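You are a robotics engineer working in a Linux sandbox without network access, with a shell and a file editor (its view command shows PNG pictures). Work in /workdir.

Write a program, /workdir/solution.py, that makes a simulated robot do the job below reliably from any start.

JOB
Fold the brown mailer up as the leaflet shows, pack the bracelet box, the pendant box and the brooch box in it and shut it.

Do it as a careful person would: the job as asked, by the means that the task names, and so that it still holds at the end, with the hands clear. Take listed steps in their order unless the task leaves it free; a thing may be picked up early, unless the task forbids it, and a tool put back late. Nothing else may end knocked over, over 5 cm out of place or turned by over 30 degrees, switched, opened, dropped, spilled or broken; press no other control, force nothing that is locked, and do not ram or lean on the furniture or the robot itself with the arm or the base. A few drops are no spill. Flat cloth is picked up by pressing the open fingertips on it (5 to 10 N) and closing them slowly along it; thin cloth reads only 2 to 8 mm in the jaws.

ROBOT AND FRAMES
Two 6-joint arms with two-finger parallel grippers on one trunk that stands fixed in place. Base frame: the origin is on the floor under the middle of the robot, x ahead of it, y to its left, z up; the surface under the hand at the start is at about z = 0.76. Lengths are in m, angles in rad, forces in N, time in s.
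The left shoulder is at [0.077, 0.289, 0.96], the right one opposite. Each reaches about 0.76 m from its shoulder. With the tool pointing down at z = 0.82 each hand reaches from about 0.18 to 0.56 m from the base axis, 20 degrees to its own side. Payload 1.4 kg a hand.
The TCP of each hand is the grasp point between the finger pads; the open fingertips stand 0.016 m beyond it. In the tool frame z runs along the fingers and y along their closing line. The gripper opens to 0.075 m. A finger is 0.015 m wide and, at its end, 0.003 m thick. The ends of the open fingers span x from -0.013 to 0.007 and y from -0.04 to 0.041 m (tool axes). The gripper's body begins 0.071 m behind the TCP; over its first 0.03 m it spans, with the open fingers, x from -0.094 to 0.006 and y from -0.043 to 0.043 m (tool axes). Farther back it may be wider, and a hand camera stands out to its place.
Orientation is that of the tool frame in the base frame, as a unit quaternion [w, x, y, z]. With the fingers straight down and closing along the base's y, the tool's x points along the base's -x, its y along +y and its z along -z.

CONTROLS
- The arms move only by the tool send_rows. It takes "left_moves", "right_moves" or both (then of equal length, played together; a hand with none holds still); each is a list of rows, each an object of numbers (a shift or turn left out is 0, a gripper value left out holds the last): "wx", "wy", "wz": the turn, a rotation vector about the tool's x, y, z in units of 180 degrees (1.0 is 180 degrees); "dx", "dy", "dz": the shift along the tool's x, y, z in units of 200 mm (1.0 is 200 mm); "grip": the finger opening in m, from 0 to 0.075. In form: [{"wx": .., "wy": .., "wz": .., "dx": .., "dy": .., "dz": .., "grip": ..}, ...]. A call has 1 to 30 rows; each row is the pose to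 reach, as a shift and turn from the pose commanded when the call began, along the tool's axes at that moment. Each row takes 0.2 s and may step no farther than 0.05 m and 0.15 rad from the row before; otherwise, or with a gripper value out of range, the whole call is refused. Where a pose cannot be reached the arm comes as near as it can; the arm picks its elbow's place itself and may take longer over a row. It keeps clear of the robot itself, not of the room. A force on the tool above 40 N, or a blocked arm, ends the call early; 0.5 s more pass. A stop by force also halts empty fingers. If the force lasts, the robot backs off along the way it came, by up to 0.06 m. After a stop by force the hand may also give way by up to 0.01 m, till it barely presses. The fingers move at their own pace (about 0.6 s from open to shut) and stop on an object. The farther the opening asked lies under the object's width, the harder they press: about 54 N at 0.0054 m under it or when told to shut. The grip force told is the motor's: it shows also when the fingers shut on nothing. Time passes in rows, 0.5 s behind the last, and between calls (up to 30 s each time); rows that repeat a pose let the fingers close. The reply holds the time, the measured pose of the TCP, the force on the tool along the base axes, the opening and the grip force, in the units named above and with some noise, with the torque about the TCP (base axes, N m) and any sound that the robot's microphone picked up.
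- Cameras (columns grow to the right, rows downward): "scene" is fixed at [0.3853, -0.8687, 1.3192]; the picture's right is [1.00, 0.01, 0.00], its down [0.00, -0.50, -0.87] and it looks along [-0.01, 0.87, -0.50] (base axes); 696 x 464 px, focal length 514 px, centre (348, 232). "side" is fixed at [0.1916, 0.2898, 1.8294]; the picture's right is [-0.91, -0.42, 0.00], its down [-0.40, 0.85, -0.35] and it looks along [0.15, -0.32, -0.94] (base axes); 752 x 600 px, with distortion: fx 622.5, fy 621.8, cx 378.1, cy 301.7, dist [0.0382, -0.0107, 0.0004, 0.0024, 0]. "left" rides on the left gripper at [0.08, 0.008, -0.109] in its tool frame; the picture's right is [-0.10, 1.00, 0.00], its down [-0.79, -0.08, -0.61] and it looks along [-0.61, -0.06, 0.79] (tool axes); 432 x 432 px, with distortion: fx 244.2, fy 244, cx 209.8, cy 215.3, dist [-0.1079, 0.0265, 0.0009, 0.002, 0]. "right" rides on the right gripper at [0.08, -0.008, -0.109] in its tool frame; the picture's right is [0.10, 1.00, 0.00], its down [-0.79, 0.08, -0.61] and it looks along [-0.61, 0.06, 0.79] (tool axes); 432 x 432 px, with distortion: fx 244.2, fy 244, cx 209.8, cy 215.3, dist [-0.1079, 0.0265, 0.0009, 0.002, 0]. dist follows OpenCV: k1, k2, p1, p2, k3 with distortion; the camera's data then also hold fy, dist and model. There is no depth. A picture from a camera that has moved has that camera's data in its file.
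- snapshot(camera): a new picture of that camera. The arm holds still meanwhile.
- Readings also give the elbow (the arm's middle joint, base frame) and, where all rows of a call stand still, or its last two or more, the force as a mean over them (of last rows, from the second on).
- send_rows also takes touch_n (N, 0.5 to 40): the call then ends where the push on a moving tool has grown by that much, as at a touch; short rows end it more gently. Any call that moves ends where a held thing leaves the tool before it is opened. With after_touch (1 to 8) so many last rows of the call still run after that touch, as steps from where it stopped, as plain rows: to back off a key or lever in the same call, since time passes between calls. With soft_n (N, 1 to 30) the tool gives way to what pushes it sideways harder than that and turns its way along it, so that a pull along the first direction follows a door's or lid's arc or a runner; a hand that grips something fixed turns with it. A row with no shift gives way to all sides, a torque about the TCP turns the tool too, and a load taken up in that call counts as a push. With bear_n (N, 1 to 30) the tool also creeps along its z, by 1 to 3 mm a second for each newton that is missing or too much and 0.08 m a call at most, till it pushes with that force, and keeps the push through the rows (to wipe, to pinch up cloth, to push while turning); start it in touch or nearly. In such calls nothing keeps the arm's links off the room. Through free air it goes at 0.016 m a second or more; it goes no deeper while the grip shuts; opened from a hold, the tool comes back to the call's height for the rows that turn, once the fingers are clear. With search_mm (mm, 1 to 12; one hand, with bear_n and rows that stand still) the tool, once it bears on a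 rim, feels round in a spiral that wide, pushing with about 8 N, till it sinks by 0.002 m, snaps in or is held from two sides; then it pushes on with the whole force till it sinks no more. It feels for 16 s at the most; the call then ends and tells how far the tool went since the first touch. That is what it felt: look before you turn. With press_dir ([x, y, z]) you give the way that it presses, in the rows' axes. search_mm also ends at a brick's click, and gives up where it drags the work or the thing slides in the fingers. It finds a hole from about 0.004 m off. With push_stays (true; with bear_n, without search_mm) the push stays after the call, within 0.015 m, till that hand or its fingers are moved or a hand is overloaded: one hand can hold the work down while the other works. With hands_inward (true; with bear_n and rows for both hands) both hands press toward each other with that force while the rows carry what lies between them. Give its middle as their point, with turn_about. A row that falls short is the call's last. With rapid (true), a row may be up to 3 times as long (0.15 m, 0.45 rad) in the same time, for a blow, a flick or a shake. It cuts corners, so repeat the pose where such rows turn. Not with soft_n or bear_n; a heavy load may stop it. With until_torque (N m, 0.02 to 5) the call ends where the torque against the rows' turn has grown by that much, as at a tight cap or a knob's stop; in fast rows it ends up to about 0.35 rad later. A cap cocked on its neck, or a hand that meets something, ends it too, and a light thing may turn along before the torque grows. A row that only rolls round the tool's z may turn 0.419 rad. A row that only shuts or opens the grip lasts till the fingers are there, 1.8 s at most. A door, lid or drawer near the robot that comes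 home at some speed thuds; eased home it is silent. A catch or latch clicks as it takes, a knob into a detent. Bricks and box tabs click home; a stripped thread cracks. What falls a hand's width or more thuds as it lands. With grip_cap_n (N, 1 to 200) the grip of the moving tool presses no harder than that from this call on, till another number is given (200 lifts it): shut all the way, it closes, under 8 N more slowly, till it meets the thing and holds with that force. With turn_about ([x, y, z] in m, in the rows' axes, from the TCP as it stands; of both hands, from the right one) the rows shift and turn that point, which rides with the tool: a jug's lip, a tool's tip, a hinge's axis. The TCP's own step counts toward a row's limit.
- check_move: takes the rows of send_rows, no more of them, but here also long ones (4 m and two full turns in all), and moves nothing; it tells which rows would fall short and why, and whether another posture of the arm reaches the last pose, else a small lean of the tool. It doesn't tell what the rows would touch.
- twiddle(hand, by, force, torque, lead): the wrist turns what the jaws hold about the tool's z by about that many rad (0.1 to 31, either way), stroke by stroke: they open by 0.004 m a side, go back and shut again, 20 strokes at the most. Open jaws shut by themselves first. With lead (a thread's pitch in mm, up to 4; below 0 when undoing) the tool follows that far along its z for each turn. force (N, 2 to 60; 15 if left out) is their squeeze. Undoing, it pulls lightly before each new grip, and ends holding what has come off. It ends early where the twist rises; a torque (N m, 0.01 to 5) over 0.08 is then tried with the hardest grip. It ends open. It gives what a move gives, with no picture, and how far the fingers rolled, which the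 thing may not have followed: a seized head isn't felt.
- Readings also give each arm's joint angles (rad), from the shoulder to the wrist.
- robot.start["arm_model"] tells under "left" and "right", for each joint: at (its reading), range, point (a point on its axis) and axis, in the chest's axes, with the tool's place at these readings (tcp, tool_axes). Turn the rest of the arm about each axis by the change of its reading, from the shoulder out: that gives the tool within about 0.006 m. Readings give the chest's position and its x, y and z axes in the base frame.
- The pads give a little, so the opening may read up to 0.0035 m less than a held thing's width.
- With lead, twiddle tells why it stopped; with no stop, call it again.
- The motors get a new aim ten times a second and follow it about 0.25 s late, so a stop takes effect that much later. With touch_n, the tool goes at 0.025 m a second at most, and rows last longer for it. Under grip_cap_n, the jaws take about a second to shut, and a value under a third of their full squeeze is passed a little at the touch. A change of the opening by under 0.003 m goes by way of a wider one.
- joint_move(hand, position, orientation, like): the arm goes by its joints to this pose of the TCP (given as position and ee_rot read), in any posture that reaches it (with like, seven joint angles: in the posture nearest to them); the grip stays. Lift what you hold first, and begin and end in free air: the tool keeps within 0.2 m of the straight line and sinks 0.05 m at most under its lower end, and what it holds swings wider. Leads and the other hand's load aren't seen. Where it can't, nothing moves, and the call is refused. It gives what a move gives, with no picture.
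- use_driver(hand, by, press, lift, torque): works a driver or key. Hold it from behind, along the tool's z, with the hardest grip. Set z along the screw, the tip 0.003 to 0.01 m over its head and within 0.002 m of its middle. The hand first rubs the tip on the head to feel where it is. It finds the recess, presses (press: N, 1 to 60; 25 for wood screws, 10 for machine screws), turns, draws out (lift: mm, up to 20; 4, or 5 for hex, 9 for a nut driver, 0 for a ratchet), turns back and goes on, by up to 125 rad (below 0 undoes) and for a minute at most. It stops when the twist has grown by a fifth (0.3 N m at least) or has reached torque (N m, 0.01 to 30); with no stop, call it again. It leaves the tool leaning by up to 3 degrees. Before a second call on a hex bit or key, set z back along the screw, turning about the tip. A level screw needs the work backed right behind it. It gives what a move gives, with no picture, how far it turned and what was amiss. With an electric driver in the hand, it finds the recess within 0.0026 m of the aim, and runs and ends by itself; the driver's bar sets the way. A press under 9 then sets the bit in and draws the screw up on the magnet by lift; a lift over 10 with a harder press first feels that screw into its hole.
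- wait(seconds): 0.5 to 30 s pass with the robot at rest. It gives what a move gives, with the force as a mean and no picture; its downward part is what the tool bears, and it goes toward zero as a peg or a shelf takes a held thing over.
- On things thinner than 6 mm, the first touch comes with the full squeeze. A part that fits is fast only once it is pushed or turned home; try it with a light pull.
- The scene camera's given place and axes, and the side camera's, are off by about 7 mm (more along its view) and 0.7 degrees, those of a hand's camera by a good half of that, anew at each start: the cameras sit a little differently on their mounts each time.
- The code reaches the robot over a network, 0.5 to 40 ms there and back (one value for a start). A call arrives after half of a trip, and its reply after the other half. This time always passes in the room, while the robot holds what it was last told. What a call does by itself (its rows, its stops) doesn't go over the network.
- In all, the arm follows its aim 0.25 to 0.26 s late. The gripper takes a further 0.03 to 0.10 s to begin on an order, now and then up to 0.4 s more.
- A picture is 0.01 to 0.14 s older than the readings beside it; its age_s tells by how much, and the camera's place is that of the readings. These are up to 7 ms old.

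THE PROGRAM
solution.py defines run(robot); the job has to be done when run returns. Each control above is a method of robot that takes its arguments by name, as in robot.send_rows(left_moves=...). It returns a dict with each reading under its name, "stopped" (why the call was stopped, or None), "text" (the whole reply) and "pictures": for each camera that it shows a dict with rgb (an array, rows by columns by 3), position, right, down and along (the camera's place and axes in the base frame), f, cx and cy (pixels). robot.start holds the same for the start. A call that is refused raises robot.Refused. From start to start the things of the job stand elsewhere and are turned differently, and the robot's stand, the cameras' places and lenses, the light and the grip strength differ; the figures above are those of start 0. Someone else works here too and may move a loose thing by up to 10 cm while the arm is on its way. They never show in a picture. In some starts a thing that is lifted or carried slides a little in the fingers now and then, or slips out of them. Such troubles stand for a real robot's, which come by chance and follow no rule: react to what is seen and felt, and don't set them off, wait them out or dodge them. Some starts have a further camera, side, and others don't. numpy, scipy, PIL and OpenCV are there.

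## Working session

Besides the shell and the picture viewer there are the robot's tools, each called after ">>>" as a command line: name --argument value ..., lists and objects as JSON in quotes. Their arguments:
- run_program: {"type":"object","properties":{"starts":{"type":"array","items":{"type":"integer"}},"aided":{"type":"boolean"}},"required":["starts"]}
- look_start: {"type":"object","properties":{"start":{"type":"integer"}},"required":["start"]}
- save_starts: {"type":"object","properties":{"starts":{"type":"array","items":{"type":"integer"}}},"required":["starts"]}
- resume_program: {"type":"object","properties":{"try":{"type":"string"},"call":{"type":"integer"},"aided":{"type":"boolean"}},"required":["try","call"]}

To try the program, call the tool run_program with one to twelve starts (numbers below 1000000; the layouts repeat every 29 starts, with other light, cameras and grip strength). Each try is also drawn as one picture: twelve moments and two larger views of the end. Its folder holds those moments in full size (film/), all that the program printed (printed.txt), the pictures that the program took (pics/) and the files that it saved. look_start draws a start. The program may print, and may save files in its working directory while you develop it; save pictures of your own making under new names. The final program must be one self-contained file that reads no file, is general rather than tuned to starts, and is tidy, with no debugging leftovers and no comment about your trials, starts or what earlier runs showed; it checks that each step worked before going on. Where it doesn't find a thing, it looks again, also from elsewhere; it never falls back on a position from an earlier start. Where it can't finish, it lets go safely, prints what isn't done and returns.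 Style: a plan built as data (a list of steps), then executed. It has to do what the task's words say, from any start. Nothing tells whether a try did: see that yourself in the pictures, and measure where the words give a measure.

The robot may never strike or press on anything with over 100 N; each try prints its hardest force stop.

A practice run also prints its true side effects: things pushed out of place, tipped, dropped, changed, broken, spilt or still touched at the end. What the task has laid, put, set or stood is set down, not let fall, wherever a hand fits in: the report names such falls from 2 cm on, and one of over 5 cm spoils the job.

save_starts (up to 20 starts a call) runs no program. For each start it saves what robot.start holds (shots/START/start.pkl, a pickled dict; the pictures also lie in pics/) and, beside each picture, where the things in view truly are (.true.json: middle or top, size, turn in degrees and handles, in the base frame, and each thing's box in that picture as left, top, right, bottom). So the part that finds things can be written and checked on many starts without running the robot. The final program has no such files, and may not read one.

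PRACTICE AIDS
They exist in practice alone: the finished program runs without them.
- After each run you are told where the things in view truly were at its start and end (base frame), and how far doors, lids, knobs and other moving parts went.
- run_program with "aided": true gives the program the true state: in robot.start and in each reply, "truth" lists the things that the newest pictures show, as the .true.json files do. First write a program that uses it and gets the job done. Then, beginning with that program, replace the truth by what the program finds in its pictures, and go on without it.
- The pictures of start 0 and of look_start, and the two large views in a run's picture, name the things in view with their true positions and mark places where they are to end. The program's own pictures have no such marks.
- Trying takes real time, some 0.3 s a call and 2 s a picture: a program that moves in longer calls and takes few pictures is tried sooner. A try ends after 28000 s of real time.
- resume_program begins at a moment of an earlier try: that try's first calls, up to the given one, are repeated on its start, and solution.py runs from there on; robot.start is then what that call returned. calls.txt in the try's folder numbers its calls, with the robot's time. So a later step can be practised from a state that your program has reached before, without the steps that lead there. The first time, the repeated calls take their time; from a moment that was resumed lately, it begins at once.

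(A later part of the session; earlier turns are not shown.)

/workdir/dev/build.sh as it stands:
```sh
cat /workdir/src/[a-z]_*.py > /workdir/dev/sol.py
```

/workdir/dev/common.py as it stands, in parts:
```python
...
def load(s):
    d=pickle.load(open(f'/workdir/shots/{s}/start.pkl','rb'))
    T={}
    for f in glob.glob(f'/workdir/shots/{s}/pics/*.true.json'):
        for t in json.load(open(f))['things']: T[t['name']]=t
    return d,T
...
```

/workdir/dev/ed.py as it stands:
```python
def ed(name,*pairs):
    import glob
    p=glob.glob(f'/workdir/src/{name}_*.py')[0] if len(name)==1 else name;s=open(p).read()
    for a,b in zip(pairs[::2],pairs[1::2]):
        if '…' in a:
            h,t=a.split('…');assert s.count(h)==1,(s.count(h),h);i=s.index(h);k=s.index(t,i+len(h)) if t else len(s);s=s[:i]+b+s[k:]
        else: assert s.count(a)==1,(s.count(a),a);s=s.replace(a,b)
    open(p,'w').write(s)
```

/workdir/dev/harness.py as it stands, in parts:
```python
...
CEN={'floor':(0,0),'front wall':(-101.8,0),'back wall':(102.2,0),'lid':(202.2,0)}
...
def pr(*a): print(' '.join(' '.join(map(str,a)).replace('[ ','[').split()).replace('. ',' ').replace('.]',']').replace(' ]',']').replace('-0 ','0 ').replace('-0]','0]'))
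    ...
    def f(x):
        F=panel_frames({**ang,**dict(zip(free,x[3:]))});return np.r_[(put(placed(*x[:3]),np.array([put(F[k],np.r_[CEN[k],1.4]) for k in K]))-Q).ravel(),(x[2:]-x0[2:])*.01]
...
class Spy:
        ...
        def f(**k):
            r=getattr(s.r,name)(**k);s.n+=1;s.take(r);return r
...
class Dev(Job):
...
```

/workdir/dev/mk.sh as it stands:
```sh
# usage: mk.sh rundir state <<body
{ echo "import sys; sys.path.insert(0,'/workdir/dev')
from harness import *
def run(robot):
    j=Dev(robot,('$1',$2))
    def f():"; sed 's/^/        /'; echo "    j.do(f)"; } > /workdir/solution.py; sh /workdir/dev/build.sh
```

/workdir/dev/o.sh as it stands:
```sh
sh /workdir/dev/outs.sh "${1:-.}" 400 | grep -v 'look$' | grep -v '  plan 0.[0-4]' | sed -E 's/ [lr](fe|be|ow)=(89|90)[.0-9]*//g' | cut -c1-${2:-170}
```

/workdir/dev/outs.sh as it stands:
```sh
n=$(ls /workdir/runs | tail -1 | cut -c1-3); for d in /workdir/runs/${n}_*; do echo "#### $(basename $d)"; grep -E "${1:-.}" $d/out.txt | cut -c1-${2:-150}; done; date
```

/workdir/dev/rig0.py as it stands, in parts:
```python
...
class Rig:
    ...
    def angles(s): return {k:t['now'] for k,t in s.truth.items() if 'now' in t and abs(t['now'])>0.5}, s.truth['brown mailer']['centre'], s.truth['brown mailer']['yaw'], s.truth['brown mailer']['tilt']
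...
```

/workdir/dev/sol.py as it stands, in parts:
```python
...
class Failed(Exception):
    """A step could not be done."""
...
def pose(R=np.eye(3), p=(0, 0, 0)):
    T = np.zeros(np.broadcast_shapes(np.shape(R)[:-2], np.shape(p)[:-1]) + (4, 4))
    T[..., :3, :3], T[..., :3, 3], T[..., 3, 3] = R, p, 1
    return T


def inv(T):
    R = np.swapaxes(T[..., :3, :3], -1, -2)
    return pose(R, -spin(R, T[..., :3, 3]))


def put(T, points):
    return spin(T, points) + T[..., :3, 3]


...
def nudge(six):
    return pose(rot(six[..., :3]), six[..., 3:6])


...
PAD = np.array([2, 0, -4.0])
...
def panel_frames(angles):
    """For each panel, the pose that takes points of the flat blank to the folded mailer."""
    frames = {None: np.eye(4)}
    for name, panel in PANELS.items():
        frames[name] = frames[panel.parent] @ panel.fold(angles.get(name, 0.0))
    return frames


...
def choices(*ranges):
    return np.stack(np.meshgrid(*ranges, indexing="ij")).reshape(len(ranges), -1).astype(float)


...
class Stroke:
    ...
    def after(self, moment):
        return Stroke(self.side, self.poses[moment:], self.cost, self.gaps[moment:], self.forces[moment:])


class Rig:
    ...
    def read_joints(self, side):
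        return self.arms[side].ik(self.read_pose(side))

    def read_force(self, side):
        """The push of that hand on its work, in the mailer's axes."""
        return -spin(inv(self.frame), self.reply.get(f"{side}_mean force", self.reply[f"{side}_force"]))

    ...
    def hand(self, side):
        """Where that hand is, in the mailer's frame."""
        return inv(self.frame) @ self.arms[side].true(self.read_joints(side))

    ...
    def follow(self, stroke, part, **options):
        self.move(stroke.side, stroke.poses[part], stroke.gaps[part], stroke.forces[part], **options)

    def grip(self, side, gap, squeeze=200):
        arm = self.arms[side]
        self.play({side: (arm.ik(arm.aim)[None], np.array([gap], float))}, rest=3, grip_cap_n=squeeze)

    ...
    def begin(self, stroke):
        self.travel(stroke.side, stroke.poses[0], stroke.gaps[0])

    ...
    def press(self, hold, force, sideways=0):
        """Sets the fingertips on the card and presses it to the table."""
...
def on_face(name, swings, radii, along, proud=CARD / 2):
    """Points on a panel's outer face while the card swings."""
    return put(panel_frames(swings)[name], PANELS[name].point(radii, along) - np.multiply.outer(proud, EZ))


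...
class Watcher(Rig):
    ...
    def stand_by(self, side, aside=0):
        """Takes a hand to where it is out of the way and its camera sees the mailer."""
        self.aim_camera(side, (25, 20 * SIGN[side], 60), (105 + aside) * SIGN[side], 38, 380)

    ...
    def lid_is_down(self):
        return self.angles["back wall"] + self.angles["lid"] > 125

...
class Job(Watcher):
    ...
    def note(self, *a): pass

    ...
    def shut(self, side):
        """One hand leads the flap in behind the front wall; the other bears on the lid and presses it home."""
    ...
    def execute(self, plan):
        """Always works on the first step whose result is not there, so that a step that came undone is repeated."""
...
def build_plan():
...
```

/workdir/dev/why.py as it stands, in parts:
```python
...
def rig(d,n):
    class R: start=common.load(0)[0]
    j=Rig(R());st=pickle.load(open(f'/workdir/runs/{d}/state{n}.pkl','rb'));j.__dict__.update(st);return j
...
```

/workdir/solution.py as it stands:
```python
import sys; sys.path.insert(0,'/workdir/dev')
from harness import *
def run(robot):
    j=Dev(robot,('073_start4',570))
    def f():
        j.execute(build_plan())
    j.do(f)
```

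```bash
cd /workdir; sh dev/o.sh
```

```text
#### 074_start4
570 ## shut the lid riw=95.2 bw=87.1 rwt=84.2 fw=87.9 l=1.6 rlw=96.1 liw=94.1 lwt=85.3 llw=96.2 tf=67.6 off[-1 0.8 -0.2]
  plan 0.50 1.14 r r1 l91 t-82 @[ 39 -75 214]
573 grip r tip[39 -78 214] F[1 0 0] gap 2.0 lag[-0.5 -2.4 0.5] l=3.4 tf=78.2 off[13.6 1.3 2] e9 TILT 4
574 m7 r tip[-50 -76 117] F[2 1 -1] gap 2.0 lag[-5 -0.3 3.8] bw=90.5 l=53.5 tf=101.7 off[10.3 5.7 2.7] e23 TILT 10
576 on l tip[ 6 34 122] F[-1 1 -3] lag[2.9 -1 0.7] fw=86.4 l=57.0 off[10.2 2.7 1.1] e13 TILT 5
577 held l tip[ 0 31 112] F[-4 0 -18] lag[5.7 -4.4 6.1] fw=88.3 l=60.3 rlw=97.2 off[6.1 1.8 0.1] e7 TILT 3
Trouble while trying to shut the lid: the lid has caught on a wall.
SEEN [1 1 0] 0.93 brac [10 3 0] broo [5 8 0] ?rbe
== 585 t1106 [470 67 -23] l=28 tf=55 llw=93
Trouble while trying to shut the lid: there is no room for the hands.
SEEN [1 -1 0] 0.91 brac [11 2 0] broo [6 7 0] ?rbe ?liw
== 590 t1114 [471 66 -23]
  plan 3.83 5.23 l r0 l50 t-180 @[-25 105  48]
593 grip l tip[-11 104 63] F[1 0 -6] gap 8.7 lag[14.2 -0.9 14.8] fw=89.7 l=23.8 rlw=95.5 liw=95.0 tf=77.0 off[39.6 1 -0.6]
594 slid l tip[-120 115 63] F[-2 0 -4] gap 8.7 lag[16.7 0.3 15.7] l=24.7 tf=73.5 off[-31.2 40.3 22.9]
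SEEN [0 0 0] 0.90 brac [6 10 0] broo [-14 2 0]
== 601 t1136 [436 116 8] tf=67
Trouble while trying to shut the lid: there is no room for the hands.
SEEN [2 -1 0] 0.89 brac [7 10 0] broo [-13 2 0] ?riw
== 606 t1141 [437 116 8]
Trouble while trying to shut the lid: there is no room for the hands.
SEEN [1 -1 0] 0.90 brac [6 10 0] broo [-14 2 0] ?liw
== 611 t1146 [436 116 8]
Trouble while trying to shut the lid: there is no room for the hands.
SEEN [0 -1 0] 0.91 brac [6 10 0] broo [-14 2 0]
== 616 t1151 [436 116 8] rlw=92
FAILED 616 could not shut the lid ['execute']
end clock 1151 real 169 cpu 14
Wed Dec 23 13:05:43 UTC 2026
```

```bash
cd /workdir/dev; cat > e_tmp.py <<'E'
from ed import ed
ed('e','''"""Shut fingertips come down on the half-shut lid, go down with it…    roll, lean, towards = choices(range(-135, 181, 45), (0, 15, 30)''',
'''"""Shut fingertips keep the half-shut lid's hinge down and go along with it; then they move out and press it home."""
    lean, radii, above, pushes = np.array(
        [(55, 28, 40, 0), (55, 28, 0, 6), (60, 28, 0, 6), (64, 28, 0, 6), (67, 28, 0, 5), (67, 28, 25, 0), (67, 90, 20, 0),
         (67, 90, 0, 2), (74, 90, 0, 3), (82, 90, 0, 3), (91, 90, 0, 7)]).T
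    swings = {"lid": lean + 90 - angles["back wall"], "tuck flap": 92}
    points = on_face("lid", {**angles, **swings}, radii, 25 * SIGN[side], 2.5) + np.outer(above, EZ)
''','np.outer((0, *[-3] * 6, -8), EZ)','-np.outer(pushes, EZ)')
ed('g','''        if self.read_force(press.side)[2] < -16:…        self.grip(tuck.side, 9)''','''        self.follow(press, slice(5, 8), speed=30, rest=2)
        self.note("hopped", press.side, press.poses[7])
        if self.read_force(press.side)[2] < -14:
            self.follow(press, 6)
            self.stand_by(press.side)
            self.follow(tuck, slice(8, 3, -1), speed=30)
            raise Failed("the lid has caught on a wall")
''','''            self.begin(press)
        self.follow(press, slice(5, None), speed=25''','''            self.begin(press.after(6))
        self.follow(press, slice(8, None), speed=25''','''        for _ in range(0 if self.lid_is_down() else 4):''','''        wings_in_the_way = self.angles["right lid wing"] > 60 and self.angles["back wall"] + self.angles["lid"] > 105
        for _ in range(0 if wings_in_the_way else 4):''')
E
python3 e_tmp.py; cd ..; sh dev/mk.sh 073_start4 570 <<E
j.execute(build_plan())
E
```

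```text
(no output)
```

>>> resume_program --try "073_start4" --call 570 --aided true

```text
start 4: the program ran to its end; ended at 1114 s after 17 calls; force stops 0; side effects: none; picture: runs/075_start4/film.png
truly, at the start (base frame, m): brown mailer middle [0.279, 0.186, 0.761], turned -91.0 degrees; bracelet box middle [0.299, -0.135, 0.769], turned 169.0 degrees; brown mailer inside top [0.283, 0.186, 0.763], turned -91.0 degrees; pendant box middle [0.472, -0.121, 0.769], turned 177.0 degrees; brooch box middle [0.317, -0.227, 0.769], turned -91.0 degrees; brown mailer right inner wall middle [0.277, -0.036, 0.761], turned to 0.0 degrees (shut 90.0, open 0.0); brown mailer back wall middle [0.381, 0.185, 0.761], turned to -0.0 degrees (shut 90.0, open 0.0); brown mailer right wall top middle [0.277, 0.003, 0.761], turned to 0.0 degrees (shut 90.0, open 0.0); brown mailer right outer wall middle [0.278, 0.042, 0.761], turned to 0.0 degrees (shut 90.0, open 0.0); brown mailer right back ear middle [0.378, 0.05, 0.761], turned to 0.0 degrees (shut 90.0, open 0.0); brown mailer front wall middle [0.177, 0.187, 0.761], turned to 0.0 degrees (shut 90.0, open 0.0); brown mailer right front ear middle [0.177, 0.052, 0.761], turned to -0.0 degrees (shut 90.0, open 0.0); brown mailer left outer wall middle [0.28, 0.33, 0.761], turned to 0.0 degrees (shut 90.0, open 0.0); brown mailer lid middle [0.481, 0.184, 0.761], turned to -0.0 degrees (shut 90.0, open 0.0); brown mailer left back ear middle [0.381, 0.32, 0.761], turned to 0.0 degrees (shut 90.0, open 0.0); brown mailer right lid wing middle [0.481, 0.06, 0.761], turned to 0.0 degrees (shut 90.0, open 0.0)
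truly, at the end (base frame, m): brown mailer middle [0.406, 0.129, 0.761], turned -87.0 degrees; bracelet box middle [0.444, 0.131, 0.772], turned -88.0 degrees; brown mailer inside top [0.41, 0.129, 0.763], turned -87.0 degrees; pendant box middle [0.377, 0.154, 0.772], turned -86.0 degrees; brooch box middle [0.379, 0.07, 0.772], turned -86.0 degrees; brown mailer left wall top middle [0.401, 0.234, 0.833], turned to 85.3 degrees (shut 90.0, open 0.0); brown mailer right wall top middle [0.411, 0.024, 0.833], turned to 84.3 degrees (shut 90.0, open 0.0); brown mailer left front ear middle [0.361, 0.232, 0.798], turned to 89.6 degrees (shut 90.0, open 0.0); brown mailer left lid wing middle [0.401, 0.223, 0.804], turned to 96.0 degrees (shut 90.0, open 0.0); brown mailer right front ear middle [0.372, 0.022, 0.798], turned to 89.6 degrees (shut 90.0, open 0.0); brown mailer left outer wall middle [0.4, 0.237, 0.797], turned to 89.6 degrees (shut 90.0, open 0.0); brown mailer left inner wall middle [0.401, 0.23, 0.798], turned to 94.1 degrees (shut 90.0, open 0.0); brown mailer right lid wing middle [0.411, 0.034, 0.804], turned to 94.6 degrees (shut 90.0, open 0.0); brown mailer right outer wall middle [0.411, 0.021, 0.797], turned to 89.6 degrees (shut 90.0, open 0.0); brown mailer right inner wall middle [0.411, 0.028, 0.798], turned to 95.1 degrees (shut 90.0, open 0.0); brown mailer lid middle [0.406, 0.129, 0.831], turned to 90.6 degrees (shut 90.0, open 0.0)
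truly, parts that move: brown mailer right inner wall turns from 90 (shut) to 0 (open) degrees: 0 at the start, 0 to 95.2 on the way, 95.1 at the end; brown mailer back wall turns from 90 (shut) to 0 (open) degrees: -0 at the start, -0 to 91.1 on the way, 91.1 at the end; brown mailer right wall top turns from 90 (shut) to 0 (open) degrees: 0 at the start, 0 to 84.3 on the way, 84.3 at the end; brown mailer right outer wall turns from 90 (shut) to 0 (open) degrees: 0 at the start, 0 to 89.6 on the way, 89.6 at the end; brown mailer right back ear turns from 90 (shut) to 0 (open) degrees: 0 at the start, 0 to 89.6 on the way, 89.6 at the end; brown mailer front wall turns from 90 (shut) to 0 (open) degrees: 0 at the start, 0 to 88.1 on the way, 85.4 at the end; brown mailer right front ear turns from 90 (shut) to 0 (open) degrees: -0 at the start, -0 to 89.6 on the way, 89.6 at the end; brown mailer left outer wall turns from 90 (shut) to 0 (open) degrees: 0 at the start, 0 to 89.6 on the way, 89.6 at the end
```

```bash
cd /workdir; sh dev/o.sh
```

```text
#### 075_start4
570 ## shut the lid riw=95.2 bw=87.1 rwt=84.2 fw=87.9 l=1.6 rlw=96.1 liw=94.1 lwt=85.3 llw=96.2 tf=67.6 off[-1 0.8 -0.2]
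  plan 0.50 1.14 r r1 l91 t-82 @[ 39 -75 214]
573 grip r tip[39 -77 213] F[0 0 0] gap 2.0 lag[-0.7 -2 -0.3] l=3.7 tf=78.3 off[12.2 0.6 2.8] e8 TILT 3
574 m7 r tip[-51 -76 117] F[0 0 0] gap 2.0 lag[-6.4 -0.3 3.2] bw=90.3 l=55.6 tf=100.2 off[8.3 5.1 3.3] e23 TILT 9
576 on l tip[49 23 90] F[-1 1 -9] lag[1.4 -2.1 -0.1] bw=91.1 fw=85.3 low=88.8 l=59.3 tf=102.6 off[4.7 1.4 1.2] e10 TILT 3
577 held l tip[46 21 86] F[-2 1 -8] lag[1.6 -3.6 0.5] fw=86.7 l=64.7 off[3.1 1.7 0.5] e5 TILT 1
578 hopped l tip[-14 25 111] F[-1 0 -6] lag[-1.7 -0.4 1.9] bw=90.2 l=65.7 rlw=96.9 tf=101.7 off[2.5 1.9 0.6] e6 TILT 1
581 pressed l tip[-23 25 71] F[0 0 -2] lag[-1.8 -0.2 -2.3] fw=85.4 l=90.6 rlw=94.6 tf=88.9 off[1.6 4.5 2.7]
SEEN [2 -1 0] 0.86 brac [9 4 0] broo [6 3 0] ?riw ?liw
== 587 t1114 [414 127 3] fw=84 bw=92 l=90 tf=87 llw=96
end clock 1114 real 83 cpu 3
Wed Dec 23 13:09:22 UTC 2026
```

```bash
cd /workdir/dev; cat >> harness.py <<'E'
def full(j):
    R=j.robot;K=[k for k in R.T if k in CEN];Q=put(inv(j.frame),np.array([R.T[k]['centre'] for k in K])*1000);F=panel_frames({**j.angles,**R.ang});P=np.array([put(F[k],np.r_[CEN[k],1.4]) for k in K])
    x=least_squares(lambda x:(put(nudge(x),P)-Q).ravel(),np.zeros(6));g=inv(nudge(x.x)@F['tuck flap'])@j.hand('right')
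    pr('     rot',np.degrees(x.x[:3]),'pos',x.x[3:],'res %.1f'%np.abs(x.fun).max(),'pad in flap',put(g,PAD)-(267,0,1.4),'z',10*g[:3,2],'y',10*g[:3,1],'tip',put(F['tuck flap'],(331,0,1.4)),'tuck flap' in K)
E
cd ..; sh dev/mk.sh 073_start4 570 <<E
n=j.note
def note(*a): n(*a);full(j)
Dev.note=lambda s,*a:note(*a)
j.shut('right')
E
```

```text
(no output)
```

>>> resume_program --try "073_start4" --call 570 --aided true

```text
start 4: the program ran to its end; ended at 1109 s after 12 calls; force stops 0; side effects: none; picture: runs/076_start4/film.png
truly, at the start (base frame, m): brown mailer middle [0.279, 0.186, 0.761], turned -91.0 degrees; bracelet box middle [0.299, -0.135, 0.769], turned 169.0 degrees; brown mailer inside top [0.283, 0.186, 0.763], turned -91.0 degrees; pendant box middle [0.472, -0.121, 0.769], turned 177.0 degrees; brooch box middle [0.317, -0.227, 0.769], turned -91.0 degrees; brown mailer right inner wall middle [0.277, -0.036, 0.761], turned to 0.0 degrees (shut 90.0, open 0.0); brown mailer back wall middle [0.381, 0.185, 0.761], turned to -0.0 degrees (shut 90.0, open 0.0); brown mailer right wall top middle [0.277, 0.003, 0.761], turned to 0.0 degrees (shut 90.0, open 0.0); brown mailer right outer wall middle [0.278, 0.042, 0.761], turned to 0.0 degrees (shut 90.0, open 0.0); brown mailer right back ear middle [0.378, 0.05, 0.761], turned to 0.0 degrees (shut 90.0, open 0.0); brown mailer front wall middle [0.177, 0.187, 0.761], turned to 0.0 degrees (shut 90.0, open 0.0); brown mailer right front ear middle [0.177, 0.052, 0.761], turned to -0.0 degrees (shut 90.0, open 0.0); brown mailer left outer wall middle [0.28, 0.33, 0.761], turned to 0.0 degrees (shut 90.0, open 0.0); brown mailer lid middle [0.481, 0.184, 0.761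], turned to -0.0 degrees (shut 90.0, open 0.0); brown mailer left back ear middle [0.381, 0.32, 0.761], turned to 0.0 degrees (shut 90.0, open 0.0); brown mailer right lid wing middle [0.481, 0.06, 0.761], turned to 0.0 degrees (shut 90.0, open 0.0)
truly, at the end (base frame, m): brown mailer middle [0.407, 0.129, 0.761], turned -88.0 degrees; bracelet box middle [0.45, 0.129, 0.772], turned -88.0 degrees; brown mailer inside top [0.411, 0.129, 0.763], turned -88.0 degrees; pendant box middle [0.38, 0.155, 0.772], turned -86.0 degrees; brooch box middle [0.383, 0.069, 0.772], turned -85.0 degrees; brown mailer lid middle [0.407, 0.129, 0.831], turned to 90.5 degrees (shut 90.0, open 0.0); brown mailer right wall top middle [0.411, 0.023, 0.833], turned to 84.3 degrees (shut 90.0, open 0.0); brown mailer right front ear middle [0.371, 0.022, 0.798], turned to 89.6 degrees (shut 90.0, open 0.0); brown mailer right outer wall middle [0.411, 0.02, 0.797], turned to 89.6 degrees (shut 90.0, open 0.0); brown mailer right lid wing middle [0.41, 0.034, 0.804], turned to 94.7 degrees (shut 90.0, open 0.0); brown mailer right inner wall middle [0.41, 0.027, 0.798], turned to 95.1 degrees (shut 90.0, open 0.0); brown mailer left wall top middle [0.403, 0.234, 0.833], turned to 85.3 degrees (shut 90.0, open 0.0); brown mailer tuck flap middle [0.343, 0.126, 0.797], turned to 89.1 degrees (shut 90.0, open 0.0); brown mailer front wall middle [0.337, 0.126, 0.797], turned to 85.1 degrees (shut 90.0, open 0.0); brown mailer left lid wing middle [0.403, 0.223, 0.804], turned to 96.1 degrees (shut 90.0, open 0.0); brown mailer left inner wall middle [0.403, 0.23, 0.798], turned to 94.1 degrees (shut 90.0, open 0.0)
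truly, parts that move: brown mailer right inner wall turns from 90 (shut) to 0 (open) degrees: 0 at the start, 0 to 95.2 on the way, 95.1 at the end; brown mailer back wall turns from 90 (shut) to 0 (open) degrees: -0 at the start, -0 to 91.1 on the way, 91.1 at the end; brown mailer right wall top turns from 90 (shut) to 0 (open) degrees: 0 at the start, 0 to 84.3 on the way, 84.3 at the end; brown mailer right outer wall turns from 90 (shut) to 0 (open) degrees: 0 at the start, 0 to 89.6 on the way, 89.6 at the end; brown mailer right back ear turns from 90 (shut) to 0 (open) degrees: 0 at the start, 0 to 89.6 on the way, 89.6 at the end; brown mailer front wall turns from 90 (shut) to 0 (open) degrees: 0 at the start, 0 to 88.1 on the way, 85.1 at the end; brown mailer right front ear turns from 90 (shut) to 0 (open) degrees: -0 at the start, -0 to 89.6 on the way, 89.6 at the end; brown mailer left outer wall turns from 90 (shut) to 0 (open) degrees: 0 at the start, 0 to 89.6 on the way, 89.6 at the end
```

```bash
cd /workdir; sh dev/o.sh
```

```text
#### 076_start4
  plan 0.50 1.14 r r1 l91 t-82 @[ 39 -75 214]
573 grip r tip[39 -78 214] F[0 0 0] gap 2.0 lag[-0.7 -2.2 0.1] riw=95.2 bw=87.7 rwt=84.2 fw=87.7 l=3.3 rlw=96.0 liw=94.1 lwt=85.3 llw=96.2 tf=78.2 off[12 1 2.4] e9 TILT 3
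rot [-0.2 -3.2 1.9] pos [15.5 1 4.8] res 1.2 pad in flap [ 32 -100 1.3] z [1.1 9.9 -0.1] y [ 0.1 -0.1 -10] tip [ 4.2 0 213.8] False
574 m7 r tip[-50 -76 118] F[1 0 -1] gap 2.0 lag[-5.4 -0.5 3.9] bw=90.3 l=54.3 tf=101.0 off[9.4 5.4 2.8] e23 TILT 10
rot [-0.7 -9.2 2.3] pos [17 4.9 12.6] res 0.8 pad in flap [33.1 -99.4 1.5] z [1.1 9.9 0.1] y [ 0.1 0.1 -10] tip [-66.1 0 89] False
576 on l tip[49 23 91] F[-2 1 -9] lag[1.2 -2.4 0.4] bw=91.1 fw=85.4 l=58.4 tf=103.1 off[5.6 1.5 0.7] e9 TILT 2
rot [-2.2 0.2 0.7] pos [5.4 -0.5 4.3] res 1.4 pad in flap [31.8 -99.6 0.8] z [1 9.9 0.1] y [ 0.2 0.1 -10] tip [-65.8 0 76.9] False
577 held l tip[46 22 86] F[0 1 -6] lag[1.3 -3.1 0.7] l=64.8 off[4.2 2.2 0.4] e5 TILT 1
rot [-1 0.1 0.4] pos [4.2 1.3 2.1] res 1.0 pad in flap [33.3 -98.2 -1.1] z [1.1 9.9 0.1] y [ 0.1 0.1 -10] tip [-65.8 0 62.3] False
578 hopped l tip[-14 24 112] F[-1 0 -6] lag[-1.5 -0.5 2.1] bw=90.2 fw=86.8 l=65.7 rlw=96.9 tf=101.7 off[3.4 2.5 0.5] e5 TILT 1
rot [-1.3 -0.2 0.4] pos [3.6 1.3 2.2] res 1.3 pad in flap [34.8 -98.6 -0.7] z [1.1 9.9 0.1] y [ 0.2 0.1 -10] tip [-66 0 62.6] False
581 pressed l tip[-23 25 71] F[0 0 -2] lag[-1.8 -0.3 -1.8] fw=85.1 l=90.4 rlw=94.7 tf=89.1 off[2.7 4.3 2]
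rot [0 0 2] pos [2.6 4.3 0] res 0.8 pad in flap [-33.4 -151.8 0.9] z [1.3 9.9 0.2] y [-2 0.4 -9.8] tip [-63.9 0 5.6] False
end clock 1108 real 86 cpu 1
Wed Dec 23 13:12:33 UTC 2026
```

```bash
cd /workdir/dev; cat > t3.py <<'E'
from why import *
import re
def show(d,n,k0,k1,td=None):
    j=rig(d,n);t0=j.reply['clock'];arm=j.arms['right']
    T=[e for e in pickle.load(open(f'/workdir/runs/{td or d}/trace.pkl','rb')) if e[1]['clock']>t0][k0:k1]
    for a,r in T:
        j.reply=r;pr(d,round(r['clock']-t0,1),'lag',np.degrees(j.read_joints('right')-arm.ik(a['right'])),'q5 %.2f'%j.read_joints('right')[5],r['right_wrist_torque'],r['right_grip_force'])
show('073_start4',570,2,9,'076_start4');show('073_start17',534,2,6)
E
python3 t3.py; cd ..; for d in runs/073_*; do grep -A5 '## shut' $d/out.txt | grep m7| cut -c1-140; done
```

```text
073_start4 7.0 lag [-0.2 0 0.4 -0.8 0.3 1.2] q5 1.87 [-0.06, 0.04, 0.03] 55.1
073_start4 12.8 lag [-0.1 -0.1 0.3 -1.2 1.6 2.2] q5 0.05 [0.31, 0.15, 0.11] 55.1
073_start4 14.7 lag [-0.1 -0.1 0.3 -1.1 1.5 2.2] q5 0.05 [0.31, 0.15, 0.04] 55.3
073_start4 18.2 lag [-0.1 -0.2 0.5 0.5 0 2.7] q5 0.06 [0.38, 0.27, -0.08] 55.2
073_start4 20.6 lag [-0.1 -0.2 0.5 -1.7 -0.1 0.9] q5 0.01 [0.39, 0.09, -0.06] 54.7
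073_start4 25.3 lag [-0.1 -0.3 0.5 -1 -0.2 0.8] q5 0.00 [0.22, 0.01, 0.03] 54.5
073_start4 26.9 lag [-0.1 -0.2 0.6 -1.1 -0.2 1.1] q5 0.01 [0.02, -0.04, 0.0] 0.4
073_start17 7.8 lag [-0.1 -0.1 -0.2 1 0.4 -0.5] q5 1.78 [-0.07, 0.04, 0.06] 55.7
073_start17 12.8 lag [-0.1 0 -0.1 -0.5 0.6 1.1] q5 0.00 [0.3, 0.13, 0.02] 55.9
073_start17 14.4 lag [-0.1 -0.5 -0.2 -0.5 0.4 -0.7] q5 -0.05 [0.35, -0.01, 0.0] 55.7
073_start17 16.7 lag [-0.1 -0.5 -0.1 -0.6 0.3 -0.7] q5 -0.05 [0.45, -0.01, -0.01] 55.4
546 m7 r tip[-46 -75 117] F[-1 -1 0] gap 1.9 lag[-2.1 -0.1 3.2] bw=91.1 l=56.7 tf=106.0 off[6.5 7.7 2.8] e14 TILT 4
543 m7 r tip[-45 -76 116] F[0 -1 0] gap 2.0 lag[-1.7 -0.9 2.9] bw=91.1 l=57.2 tf=105.7 off[8.2 8.5 2.7] e14 TILT 4
538 m7 r tip[-45 -75 116] F[0 0 0] gap 2.1 lag[-1.1 0.3 2.7] bw=91.1 l=57.5 tf=106.6 off[8.7 6.8 1.7] e11 TILT 3
501 m7 r tip[-47 -73 117] F[-1 -1 -1] gap 2.1 lag[-1.9 2 3.5] fw=89.9 bw=91.1 l=56.7 tf=105.1 off[8.3 7.5 2.4] e15 TILT 4
575 m7 r tip[-49 -75 115] F[-1 0 0] gap 2.0 lag[-3.4 0.4 1.4] bw=91.1 l=54.1 tf=106.2 off[6.1 7.2 2.2] e13 TILT 5
574 m7 r tip[-51 -76 118] F[0 0 1] gap 2.0 lag[-5.8 -0.4 4.1] bw=90.1 l=55.6 tf=98.6 off[13 4.2 2.8] e27 TILT 11
616 m7 r tip[-46 -74 115] F[-1 -1 -2] gap 1.9 lag[-2.6 0.9 1.5] bw=91.1 riw=87.3 rwt=92.1 l=58.4 tf=105.7 off[6 7.3 2.7] e12 TILT 3
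```

```bash
cd /workdir/dev; cat > e_tmp.py <<'E'
from ed import ed
ed('e','''        [(55, 28, 40, 0), (55, 28, 0, 6), (60, 28, 0, 6), (64, 28, 0, 6), (67, 28, 0, 5), (67, 28, 25, 0), (67, 90, 20, 0),
         (67, 90, 0, 2),''','''        [(52, 28, 40, 0), (52, 28, 0, 6), (55, 28, 0, 6), (60, 28, 0, 6), (64, 28, 0, 6), (67, 28, 0, 5),
         (67, 28, 25, 0), (67, 90, 20, 0), (67, 90, 0, 2),''',
'np.linspace(lean, 55, 6), 60, 64, 67]','np.linspace(lean, 52, 6), 55, 60, 64, 67]','np.linspace(angles[name], 112, 6), 112, 108, 102]','np.linspace(angles[name], 104, 6), 118, 118, 112, 103]',
'.1, [0] * 5])','.1, [0] * 6])','np.r_[30, [0] * 9]','np.r_[30, [0] * 10]')
ed('g','(press.poses[2:5], None, press.forces[2:5])','(press.poses[2:6], None, press.forces[2:6])','press.poses[4])','press.poses[5])','slice(5, 8), speed=30','slice(6, 9), speed=30','press.poses[7])','press.poses[8])','self.follow(press, 6)','self.follow(press, 7)','slice(8, 3, -1)','slice(9, 3, -1)','press.after(6)','press.after(7)','self.follow(press, slice(8, None)','self.follow(press, slice(9, None)')
E
python3 e_tmp.py; cd ..; sh dev/mk.sh 073_start4 570 <<E
n=j.note
def note(*a): n(*a);full(j)
Dev.note=lambda s,*a:note(*a)
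g=j.glide
def glide(goals,**k):
    if len(goals)==2:
        g({s:(p[:2],None,f[:2]) for s,(p,_,f) in goals.items()},**k);j.note('mid');goals={s:(p[2:],None,f[2:]) for s,(p,_,f) in goals.items()}
    g(goals,**k)
Dev.glide=lambda s,*a,**k:glide(*a,**k)
j.shut('right')
E
```

```text
(no output)
```

>>> resume_program --try "073_start4" --call 570 --aided true

```text
start 4: the program ran to its end; ended at 1110 s after 13 calls; force stops 0; side effects: none; picture: runs/077_start4/film.png
truly, at the start (base frame, m): brown mailer middle [0.279, 0.186, 0.761], turned -91.0 degrees; bracelet box middle [0.299, -0.135, 0.769], turned 169.0 degrees; brown mailer inside top [0.283, 0.186, 0.763], turned -91.0 degrees; pendant box middle [0.472, -0.121, 0.769], turned 177.0 degrees; brooch box middle [0.317, -0.227, 0.769], turned -91.0 degrees; brown mailer right inner wall middle [0.277, -0.036, 0.761], turned to 0.0 degrees (shut 90.0, open 0.0); brown mailer back wall middle [0.381, 0.185, 0.761], turned to -0.0 degrees (shut 90.0, open 0.0); brown mailer right wall top middle [0.277, 0.003, 0.761], turned to 0.0 degrees (shut 90.0, open 0.0); brown mailer right outer wall middle [0.278, 0.042, 0.761], turned to 0.0 degrees (shut 90.0, open 0.0); brown mailer right back ear middle [0.378, 0.05, 0.761], turned to 0.0 degrees (shut 90.0, open 0.0); brown mailer front wall middle [0.177, 0.187, 0.761], turned to 0.0 degrees (shut 90.0, open 0.0); brown mailer right front ear middle [0.177, 0.052, 0.761], turned to -0.0 degrees (shut 90.0, open 0.0); brown mailer left outer wall middle [0.28, 0.33, 0.761], turned to 0.0 degrees (shut 90.0, open 0.0); brown mailer lid middle [0.481, 0.184, 0.761], turned to -0.0 degrees (shut 90.0, open 0.0); brown mailer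 left back ear middle [0.381, 0.32, 0.761], turned to 0.0 degrees (shut 90.0, open 0.0); brown mailer right lid wing middle [0.481, 0.06, 0.761], turned to 0.0 degrees (shut 90.0, open 0.0)
truly, at the end (base frame, m): brown mailer middle [0.407, 0.129, 0.761], turned -88.0 degrees; bracelet box middle [0.447, 0.129, 0.772], turned -86.0 degrees; brown mailer inside top [0.411, 0.129, 0.763], turned -88.0 degrees; pendant box middle [0.38, 0.154, 0.772], turned -87.0 degrees; brooch box middle [0.382, 0.069, 0.772], turned -85.0 degrees; brown mailer lid middle [0.407, 0.129, 0.831], turned to 90.2 degrees (shut 90.0, open 0.0); brown mailer right wall top middle [0.41, 0.024, 0.833], turned to 84.3 degrees (shut 90.0, open 0.0); brown mailer right front ear middle [0.372, 0.023, 0.798], turned to 89.6 degrees (shut 90.0, open 0.0); brown mailer right outer wall middle [0.411, 0.021, 0.797], turned to 89.6 degrees (shut 90.0, open 0.0); brown mailer right lid wing middle [0.41, 0.035, 0.804], turned to 95.6 degrees (shut 90.0, open 0.0); brown mailer right inner wall middle [0.41, 0.028, 0.798], turned to 95.1 degrees (shut 90.0, open 0.0); brown mailer left wall top middle [0.403, 0.234, 0.833], turned to 85.3 degrees (shut 90.0, open 0.0); brown mailer tuck flap middle [0.343, 0.127, 0.797], turned to 89.3 degrees (shut 90.0, open 0.0); brown mailer front wall middle [0.338, 0.127, 0.797], turned to 85.9 degrees (shut 90.0, open 0.0); brown mailer left lid wing middle [0.404, 0.223, 0.804], turned to 96.0 degrees (shut 90.0, open 0.0); brown mailer left inner wall middle [0.403, 0.23, 0.798], turned to 94.1 degrees (shut 90.0, open 0.0)
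truly, parts that move: brown mailer right inner wall turns from 90 (shut) to 0 (open) degrees: 0 at the start, 0 to 95.2 on the way, 95.1 at the end; brown mailer back wall turns from 90 (shut) to 0 (open) degrees: -0 at the start, -0 to 91.1 on the way, 91.1 at the end; brown mailer right wall top turns from 90 (shut) to 0 (open) degrees: 0 at the start, 0 to 84.3 on the way, 84.3 at the end; brown mailer right outer wall turns from 90 (shut) to 0 (open) degrees: 0 at the start, 0 to 89.6 on the way, 89.6 at the end; brown mailer right back ear turns from 90 (shut) to 0 (open) degrees: 0 at the start, 0 to 89.6 on the way, 89.6 at the end; brown mailer front wall turns from 90 (shut) to 0 (open) degrees: 0 at the start, 0 to 88.1 on the way, 85.9 at the end; brown mailer right front ear turns from 90 (shut) to 0 (open) degrees: -0 at the start, -0 to 89.6 on the way, 89.6 at the end; brown mailer left outer wall turns from 90 (shut) to 0 (open) degrees: 0 at the start, 0 to 89.6 on the way, 89.6 at the end
```

```bash
cd /workdir; sh dev/o.sh | sed 's/pad in flap.*tip/tip/'
```

```text
#### 077_start4
  plan 0.50 1.14 r r1 l91 t-82 @[ 39 -75 214]
573 grip r tip[39 -78 215] F[1 1 0] gap 2.0 lag[-0.9 -2.4 1.5] riw=95.2 bw=87.7 rwt=84.2 fw=88.6 l=2.3 rlw=96.2 liw=94.1 lwt=85.3 llw=96.2 tf=78.3 off[13 2.6 2.7] e11 TIL
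rot [0.1 -4.5 2] pos [17.8 3 5.7] res 1.0 tip [ 6.7 0 214.8] False
574 m7 r tip[-48 -75 126] F[0 0 0] gap 2.0 lag[-0.8 -0.1 4.7] bw=91.1 l=49.4 tf=98.9 off[10.3 5.6 1.9] e15 TILT 6
rot [-0.4 -6.1 1.5] pos [15.4 5.3 8.3] res 0.6 tip [-67.6 0 99.6] False
576 on l tip[50 24 92] F[-3 1 -13] lag[1.3 -1 1] fw=86.0 l=51.1 tf=102.3 off[5.4 2.9 0.2] e4 TILT 1
rot [-0.7 0.1 0.2] pos [5.3 2.2 1.7] res 0.9 tip [-65 0 93.9] False
577 mid fw=86.8 low=88.7 l=65.3 tf=105.3 off[4.3 1.2 0.4] e8 TILT 2
rot [-2.1 0.1 0.4] pos [4.2 -0.6 4.1] res 1.2 tip [-63 0 60.7] False
578 held l tip[44 22 86] F[-1 1 -8] lag[-0.6 -2.7 0.6] rlw=97.9 tf=102.5 off[3.3 2.5 -0.1] e4 TILT 1
rot [-0.9 0.3 0] pos [3 1.7 2.1] res 1.1 tip [-66 0 59.9] False
579 hopped l tip[-13 24 111] F[-1 0 -4] lag[-0.7 -0.6 1.2] bw=90.2 fw=87.6 off[3.1 2.9 0.2] e4 TILT 1
rot [-0.9 -0.3 0.1] pos [3.4 2 1.6] res 1.1 tip [-65.1 0 62.2] False
582 pressed l tip[-22 25 71] F[0 0 -2] lag[-0.9 -0.4 -1.6] fw=85.9 l=90.2 rlw=95.6 tf=89.3 off[2.8 4.7 1.9]
rot [0 0 1.9] pos [2.8 4.7 0.1] res 0.7 tip [-63.9 0 6.1] False
end clock 1110 real 82 cpu 2
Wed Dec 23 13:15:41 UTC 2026
```

```bash
cd /workdir/dev; cat > e_tmp.py <<'E'
from ed import ed
ed('e','(52, 28, 0, 6), (55, 28, 0, 6), (60, 28, 0, 6), (64, 28, 0, 6), (67, 28, 0, 5)','(52, 28, 0, 7), (54, 28, 0, 12), (60, 28, 0, 12), (64, 28, 0, 10), (67, 28, 0, 5)','52, 6), 55, 60','52, 6), 54, 60','118, 118, 112, 103]','110, 111, 109, 103]')
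ed('g','''        self.glide({tuck.side: (tuck.poses[7:], None, tuck.forces[7:]), press.side: (press.poses[2:6], None, press.forces[2:6])},
                   speed=20, rest=2)''','''        back = pose(p=np.outer((13, 16, 16, 9), EX))  # leans the back wall away, which gives the flap more room
        self.glide({tuck.side: (back @ tuck.poses[7:], None, 2 * EZ), press.side: (back @ press.poses[2:6], None, press.forces[2:6])},
                   speed=20, rest=2)
        tuck.poses, press.poses = back[-1] @ tuck.poses, back[-1] @ press.poses''')
E
python3 e_tmp.py; cd ..; sh dev/mk.sh 073_start4 570 <<E
n=j.note
def note(*a): n(*a);full(j)
Dev.note=lambda s,*a:note(*a)
g=j.glide
def glide(goals,**k):
    while len(goals)==2 and len(goals['left'][0])>2:
        g({s:(p[:1],None,f[:1] if f.ndim>1 else f) for s,(p,_,f) in goals.items()},**k);j.note('mid','left');goals={s:(p[1:],None,f[1:] if f.ndim>1 else f) for s,(p,_,f) in goals.items()}
    g(goals,**k)
Dev.glide=lambda s,*a,**k:glide(*a,**k)
j.shut('right')
E
```

```text
(no output)
```

>>> resume_program --try "073_start4" --call 570 --aided true

```text
start 4: the program ran to its end; ended at 1112 s after 14 calls; force stops 0; side effects: none; picture: runs/078_start4/film.png
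truly, at the start (base frame, m): brown mailer middle [0.279, 0.186, 0.761], turned -91.0 degrees; bracelet box middle [0.299, -0.135, 0.769], turned 169.0 degrees; brown mailer inside top [0.283, 0.186, 0.763], turned -91.0 degrees; pendant box middle [0.472, -0.121, 0.769], turned 177.0 degrees; brooch box middle [0.317, -0.227, 0.769], turned -91.0 degrees; brown mailer right inner wall middle [0.277, -0.036, 0.761], turned to 0.0 degrees (shut 90.0, open 0.0); brown mailer back wall middle [0.381, 0.185, 0.761], turned to -0.0 degrees (shut 90.0, open 0.0); brown mailer right wall top middle [0.277, 0.003, 0.761], turned to 0.0 degrees (shut 90.0, open 0.0); brown mailer right outer wall middle [0.278, 0.042, 0.761], turned to 0.0 degrees (shut 90.0, open 0.0); brown mailer right back ear middle [0.378, 0.05, 0.761], turned to 0.0 degrees (shut 90.0, open 0.0); brown mailer front wall middle [0.177, 0.187, 0.761], turned to 0.0 degrees (shut 90.0, open 0.0); brown mailer right front ear middle [0.177, 0.052, 0.761], turned to -0.0 degrees (shut 90.0, open 0.0); brown mailer left outer wall middle [0.28, 0.33, 0.761], turned to 0.0 degrees (shut 90.0, open 0.0); brown mailer lid middle [0.481, 0.184, 0.761], turned to -0.0 degrees (shut 90.0, open 0.0); brown mailer left back ear middle [0.381, 0.32, 0.761], turned to 0.0 degrees (shut 90.0, open 0.0); brown mailer right lid wing middle [0.481, 0.06, 0.761], turned to 0.0 degrees (shut 90.0, open 0.0)
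truly, at the end (base frame, m): brown mailer middle [0.411, 0.128, 0.761], turned -87.0 degrees; bracelet box middle [0.447, 0.127, 0.772], turned -88.0 degrees; brown mailer inside top [0.415, 0.129, 0.763], turned -87.0 degrees; pendant box middle [0.384, 0.152, 0.772], turned -84.0 degrees; brooch box middle [0.388, 0.067, 0.772], turned -86.0 degrees; brown mailer lid middle [0.412, 0.128, 0.83], turned to 90.8 degrees (shut 90.0, open 0.0); brown mailer right wall top middle [0.418, 0.023, 0.833], turned to 84.3 degrees (shut 90.0, open 0.0); brown mailer right front ear middle [0.378, 0.021, 0.798], turned to 89.6 degrees (shut 90.0, open 0.0); brown mailer right outer wall middle [0.418, 0.02, 0.797], turned to 89.6 degrees (shut 90.0, open 0.0); brown mailer right lid wing middle [0.417, 0.033, 0.804], turned to 93.1 degrees (shut 90.0, open 0.0); brown mailer right inner wall middle [0.417, 0.027, 0.798], turned to 95.1 degrees (shut 90.0, open 0.0); brown mailer left wall top middle [0.405, 0.233, 0.833], turned to 85.3 degrees (shut 90.0, open 0.0); brown mailer tuck flap middle [0.347, 0.125, 0.796], turned to 88.7 degrees (shut 90.0, open 0.0); brown mailer front wall middle [0.342, 0.124, 0.797], turned to 85.2 degrees (shut 90.0, open 0.0); brown mailer left lid wing middle [0.406, 0.222, 0.804], turned to 96.1 degrees (shut 90.0, open 0.0); brown mailer left inner wall middle [0.405, 0.23, 0.798], turned to 94.1 degrees (shut 90.0, open 0.0)
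truly, parts that move: brown mailer right inner wall turns from 90 (shut) to 0 (open) degrees: 0 at the start, 0 to 95.2 on the way, 95.1 at the end; brown mailer back wall turns from 90 (shut) to 0 (open) degrees: -0 at the start, -0 to 91.1 on the way, 91.1 at the end; brown mailer right wall top turns from 90 (shut) to 0 (open) degrees: 0 at the start, 0 to 84.3 on the way, 84.3 at the end; brown mailer right outer wall turns from 90 (shut) to 0 (open) degrees: 0 at the start, 0 to 89.6 on the way, 89.6 at the end; brown mailer right back ear turns from 90 (shut) to 0 (open) degrees: 0 at the start, 0 to 89.6 on the way, 89.6 at the end; brown mailer front wall turns from 90 (shut) to 0 (open) degrees: 0 at the start, 0 to 88.1 on the way, 85.2 at the end; brown mailer right front ear turns from 90 (shut) to 0 (open) degrees: -0 at the start, -0 to 89.6 on the way, 89.6 at the end; brown mailer left outer wall turns from 90 (shut) to 0 (open) degrees: 0 at the start, 0 to 89.6 on the way, 89.6 at the end
```

```bash
cd /workdir; sh dev/o.sh | sed 's/pad in flap.*tip/tip/' | tail -n +5
```

```text
574 m7 r tip[-48 -75 126] F[-1 0 -2] gap 2.0 lag[-1.5 -0.1 5.1] bw=91.1 l=50.5 tf=96.8 off[12.7 3.6 2] e18 TILT 7
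rot [-0.8 -6.9 1.6] pos [18.4 3 10.4] res 1.0 tip [-70.1 0 98.2] False
576 on l tip[49 24 93] F[-3 0 -15] lag[0.2 -1 1.9] fw=86.7 low=88.8 l=53.6 tf=99.2 off[7 0.4 0.5] e7 TILT 2
rot [-1.8 0.1 0.6] pos [7 -1.3 3.6] res 1.1 tip [-68.9 0 89.6] False
577 mid l tip[55 26 89] F[ 1 -1 -13] fw=85.5 l=57.3 tf=100.5 off[10.6 0.5 2.3] e9 TILT 2
rot [-2.1 -0.1 2.3] pos [10.8 -1.4 4.3] res 1.1 tip [-68.5 0 80.4] False
578 mid l tip[55 26 87] F[-1 0 -12] l=60.3 rlw=94.7 tf=103.0 off[11 0.4 2.4] e7 TILT 2
rot [-1.7 0 2.5] pos [11 -1.1 3.4] res 1.2 tip [-66 0 72.6] False
579 held l tip[52 24 86] F[-2 0 -9] lag[-1.6 -0.6 0.5] fw=86.8 l=64.4 off[9.2 2.1 1.5] e5 TILT 1
rot [-1.1 0.2 1.5] pos [9.1 1.1 2.4] res 1.1 tip [-65.7 0 63.2] False
580 hopped l tip[-5 25 111] F[-1 0 -4] lag[-0.9 -0.2 1.5] bw=90.0 fw=87.5 rlw=95.7 off[8.7 3 1.5] e5 TILT 1
rot [-1.4 -0.2 1.5] pos [8.8 1.8 2.2] res 1.2 tip [-65 0 64.7] False
583 pressed l tip[-14 25 71] F[0 0 -2] lag[-2 0.3 -2.5] bw=91.1 fw=85.2 l=90.8 rlw=93.2 tf=88.8 off[7.3 3.8 3.3]
rot [0.1 0.2 3.3] pos [7.2 3.9 0.1] res 1.0 tip [-63.8 0 3.8] False
end clock 1112 real 91 cpu 2
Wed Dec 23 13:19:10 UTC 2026
```

```bash
cd /workdir; ls; wc -l src/*; ls dev
```

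```text
dev
pics
runs
shots
solution.py
src
src_063
start0
tmp
   212 src/a_geom.py
    92 src/b_card.py
   488 src/c_vision.py
   362 src/d_motion.py
   277 src/e_strokes.py
   199 src/f_look.py
   515 src/g_job.py
    85 src/h_plan.py
  2230 total
__pycache__
avg.png
build.sh
cal
cal.pkl
calfit.py
calfit2.py
chk.pkl
common.py
crop.py
dry.py
dryall.sh
e_tmp.py
ed.py
edge.py
evb.py
evl.py
exp1.py
f.sh
feas.py
fitcol.py
flat0.py
flow.py
flow1.py
harness.py
kin.py
last.sh
lk.py
maps.py
maps2.py
mk.sh
mkcal.py
mkset.py
models.pkl
o.sh
outs.sh
ov.py
poses.npy
q.py
rig0.py
s.sh
show.py
sol.py
t1.py
t2.py
t3.py
t_cal.py
t_col.py
t_find.py
tips.py
tr.py
try.py
tt.py
vw.py
why.py
```

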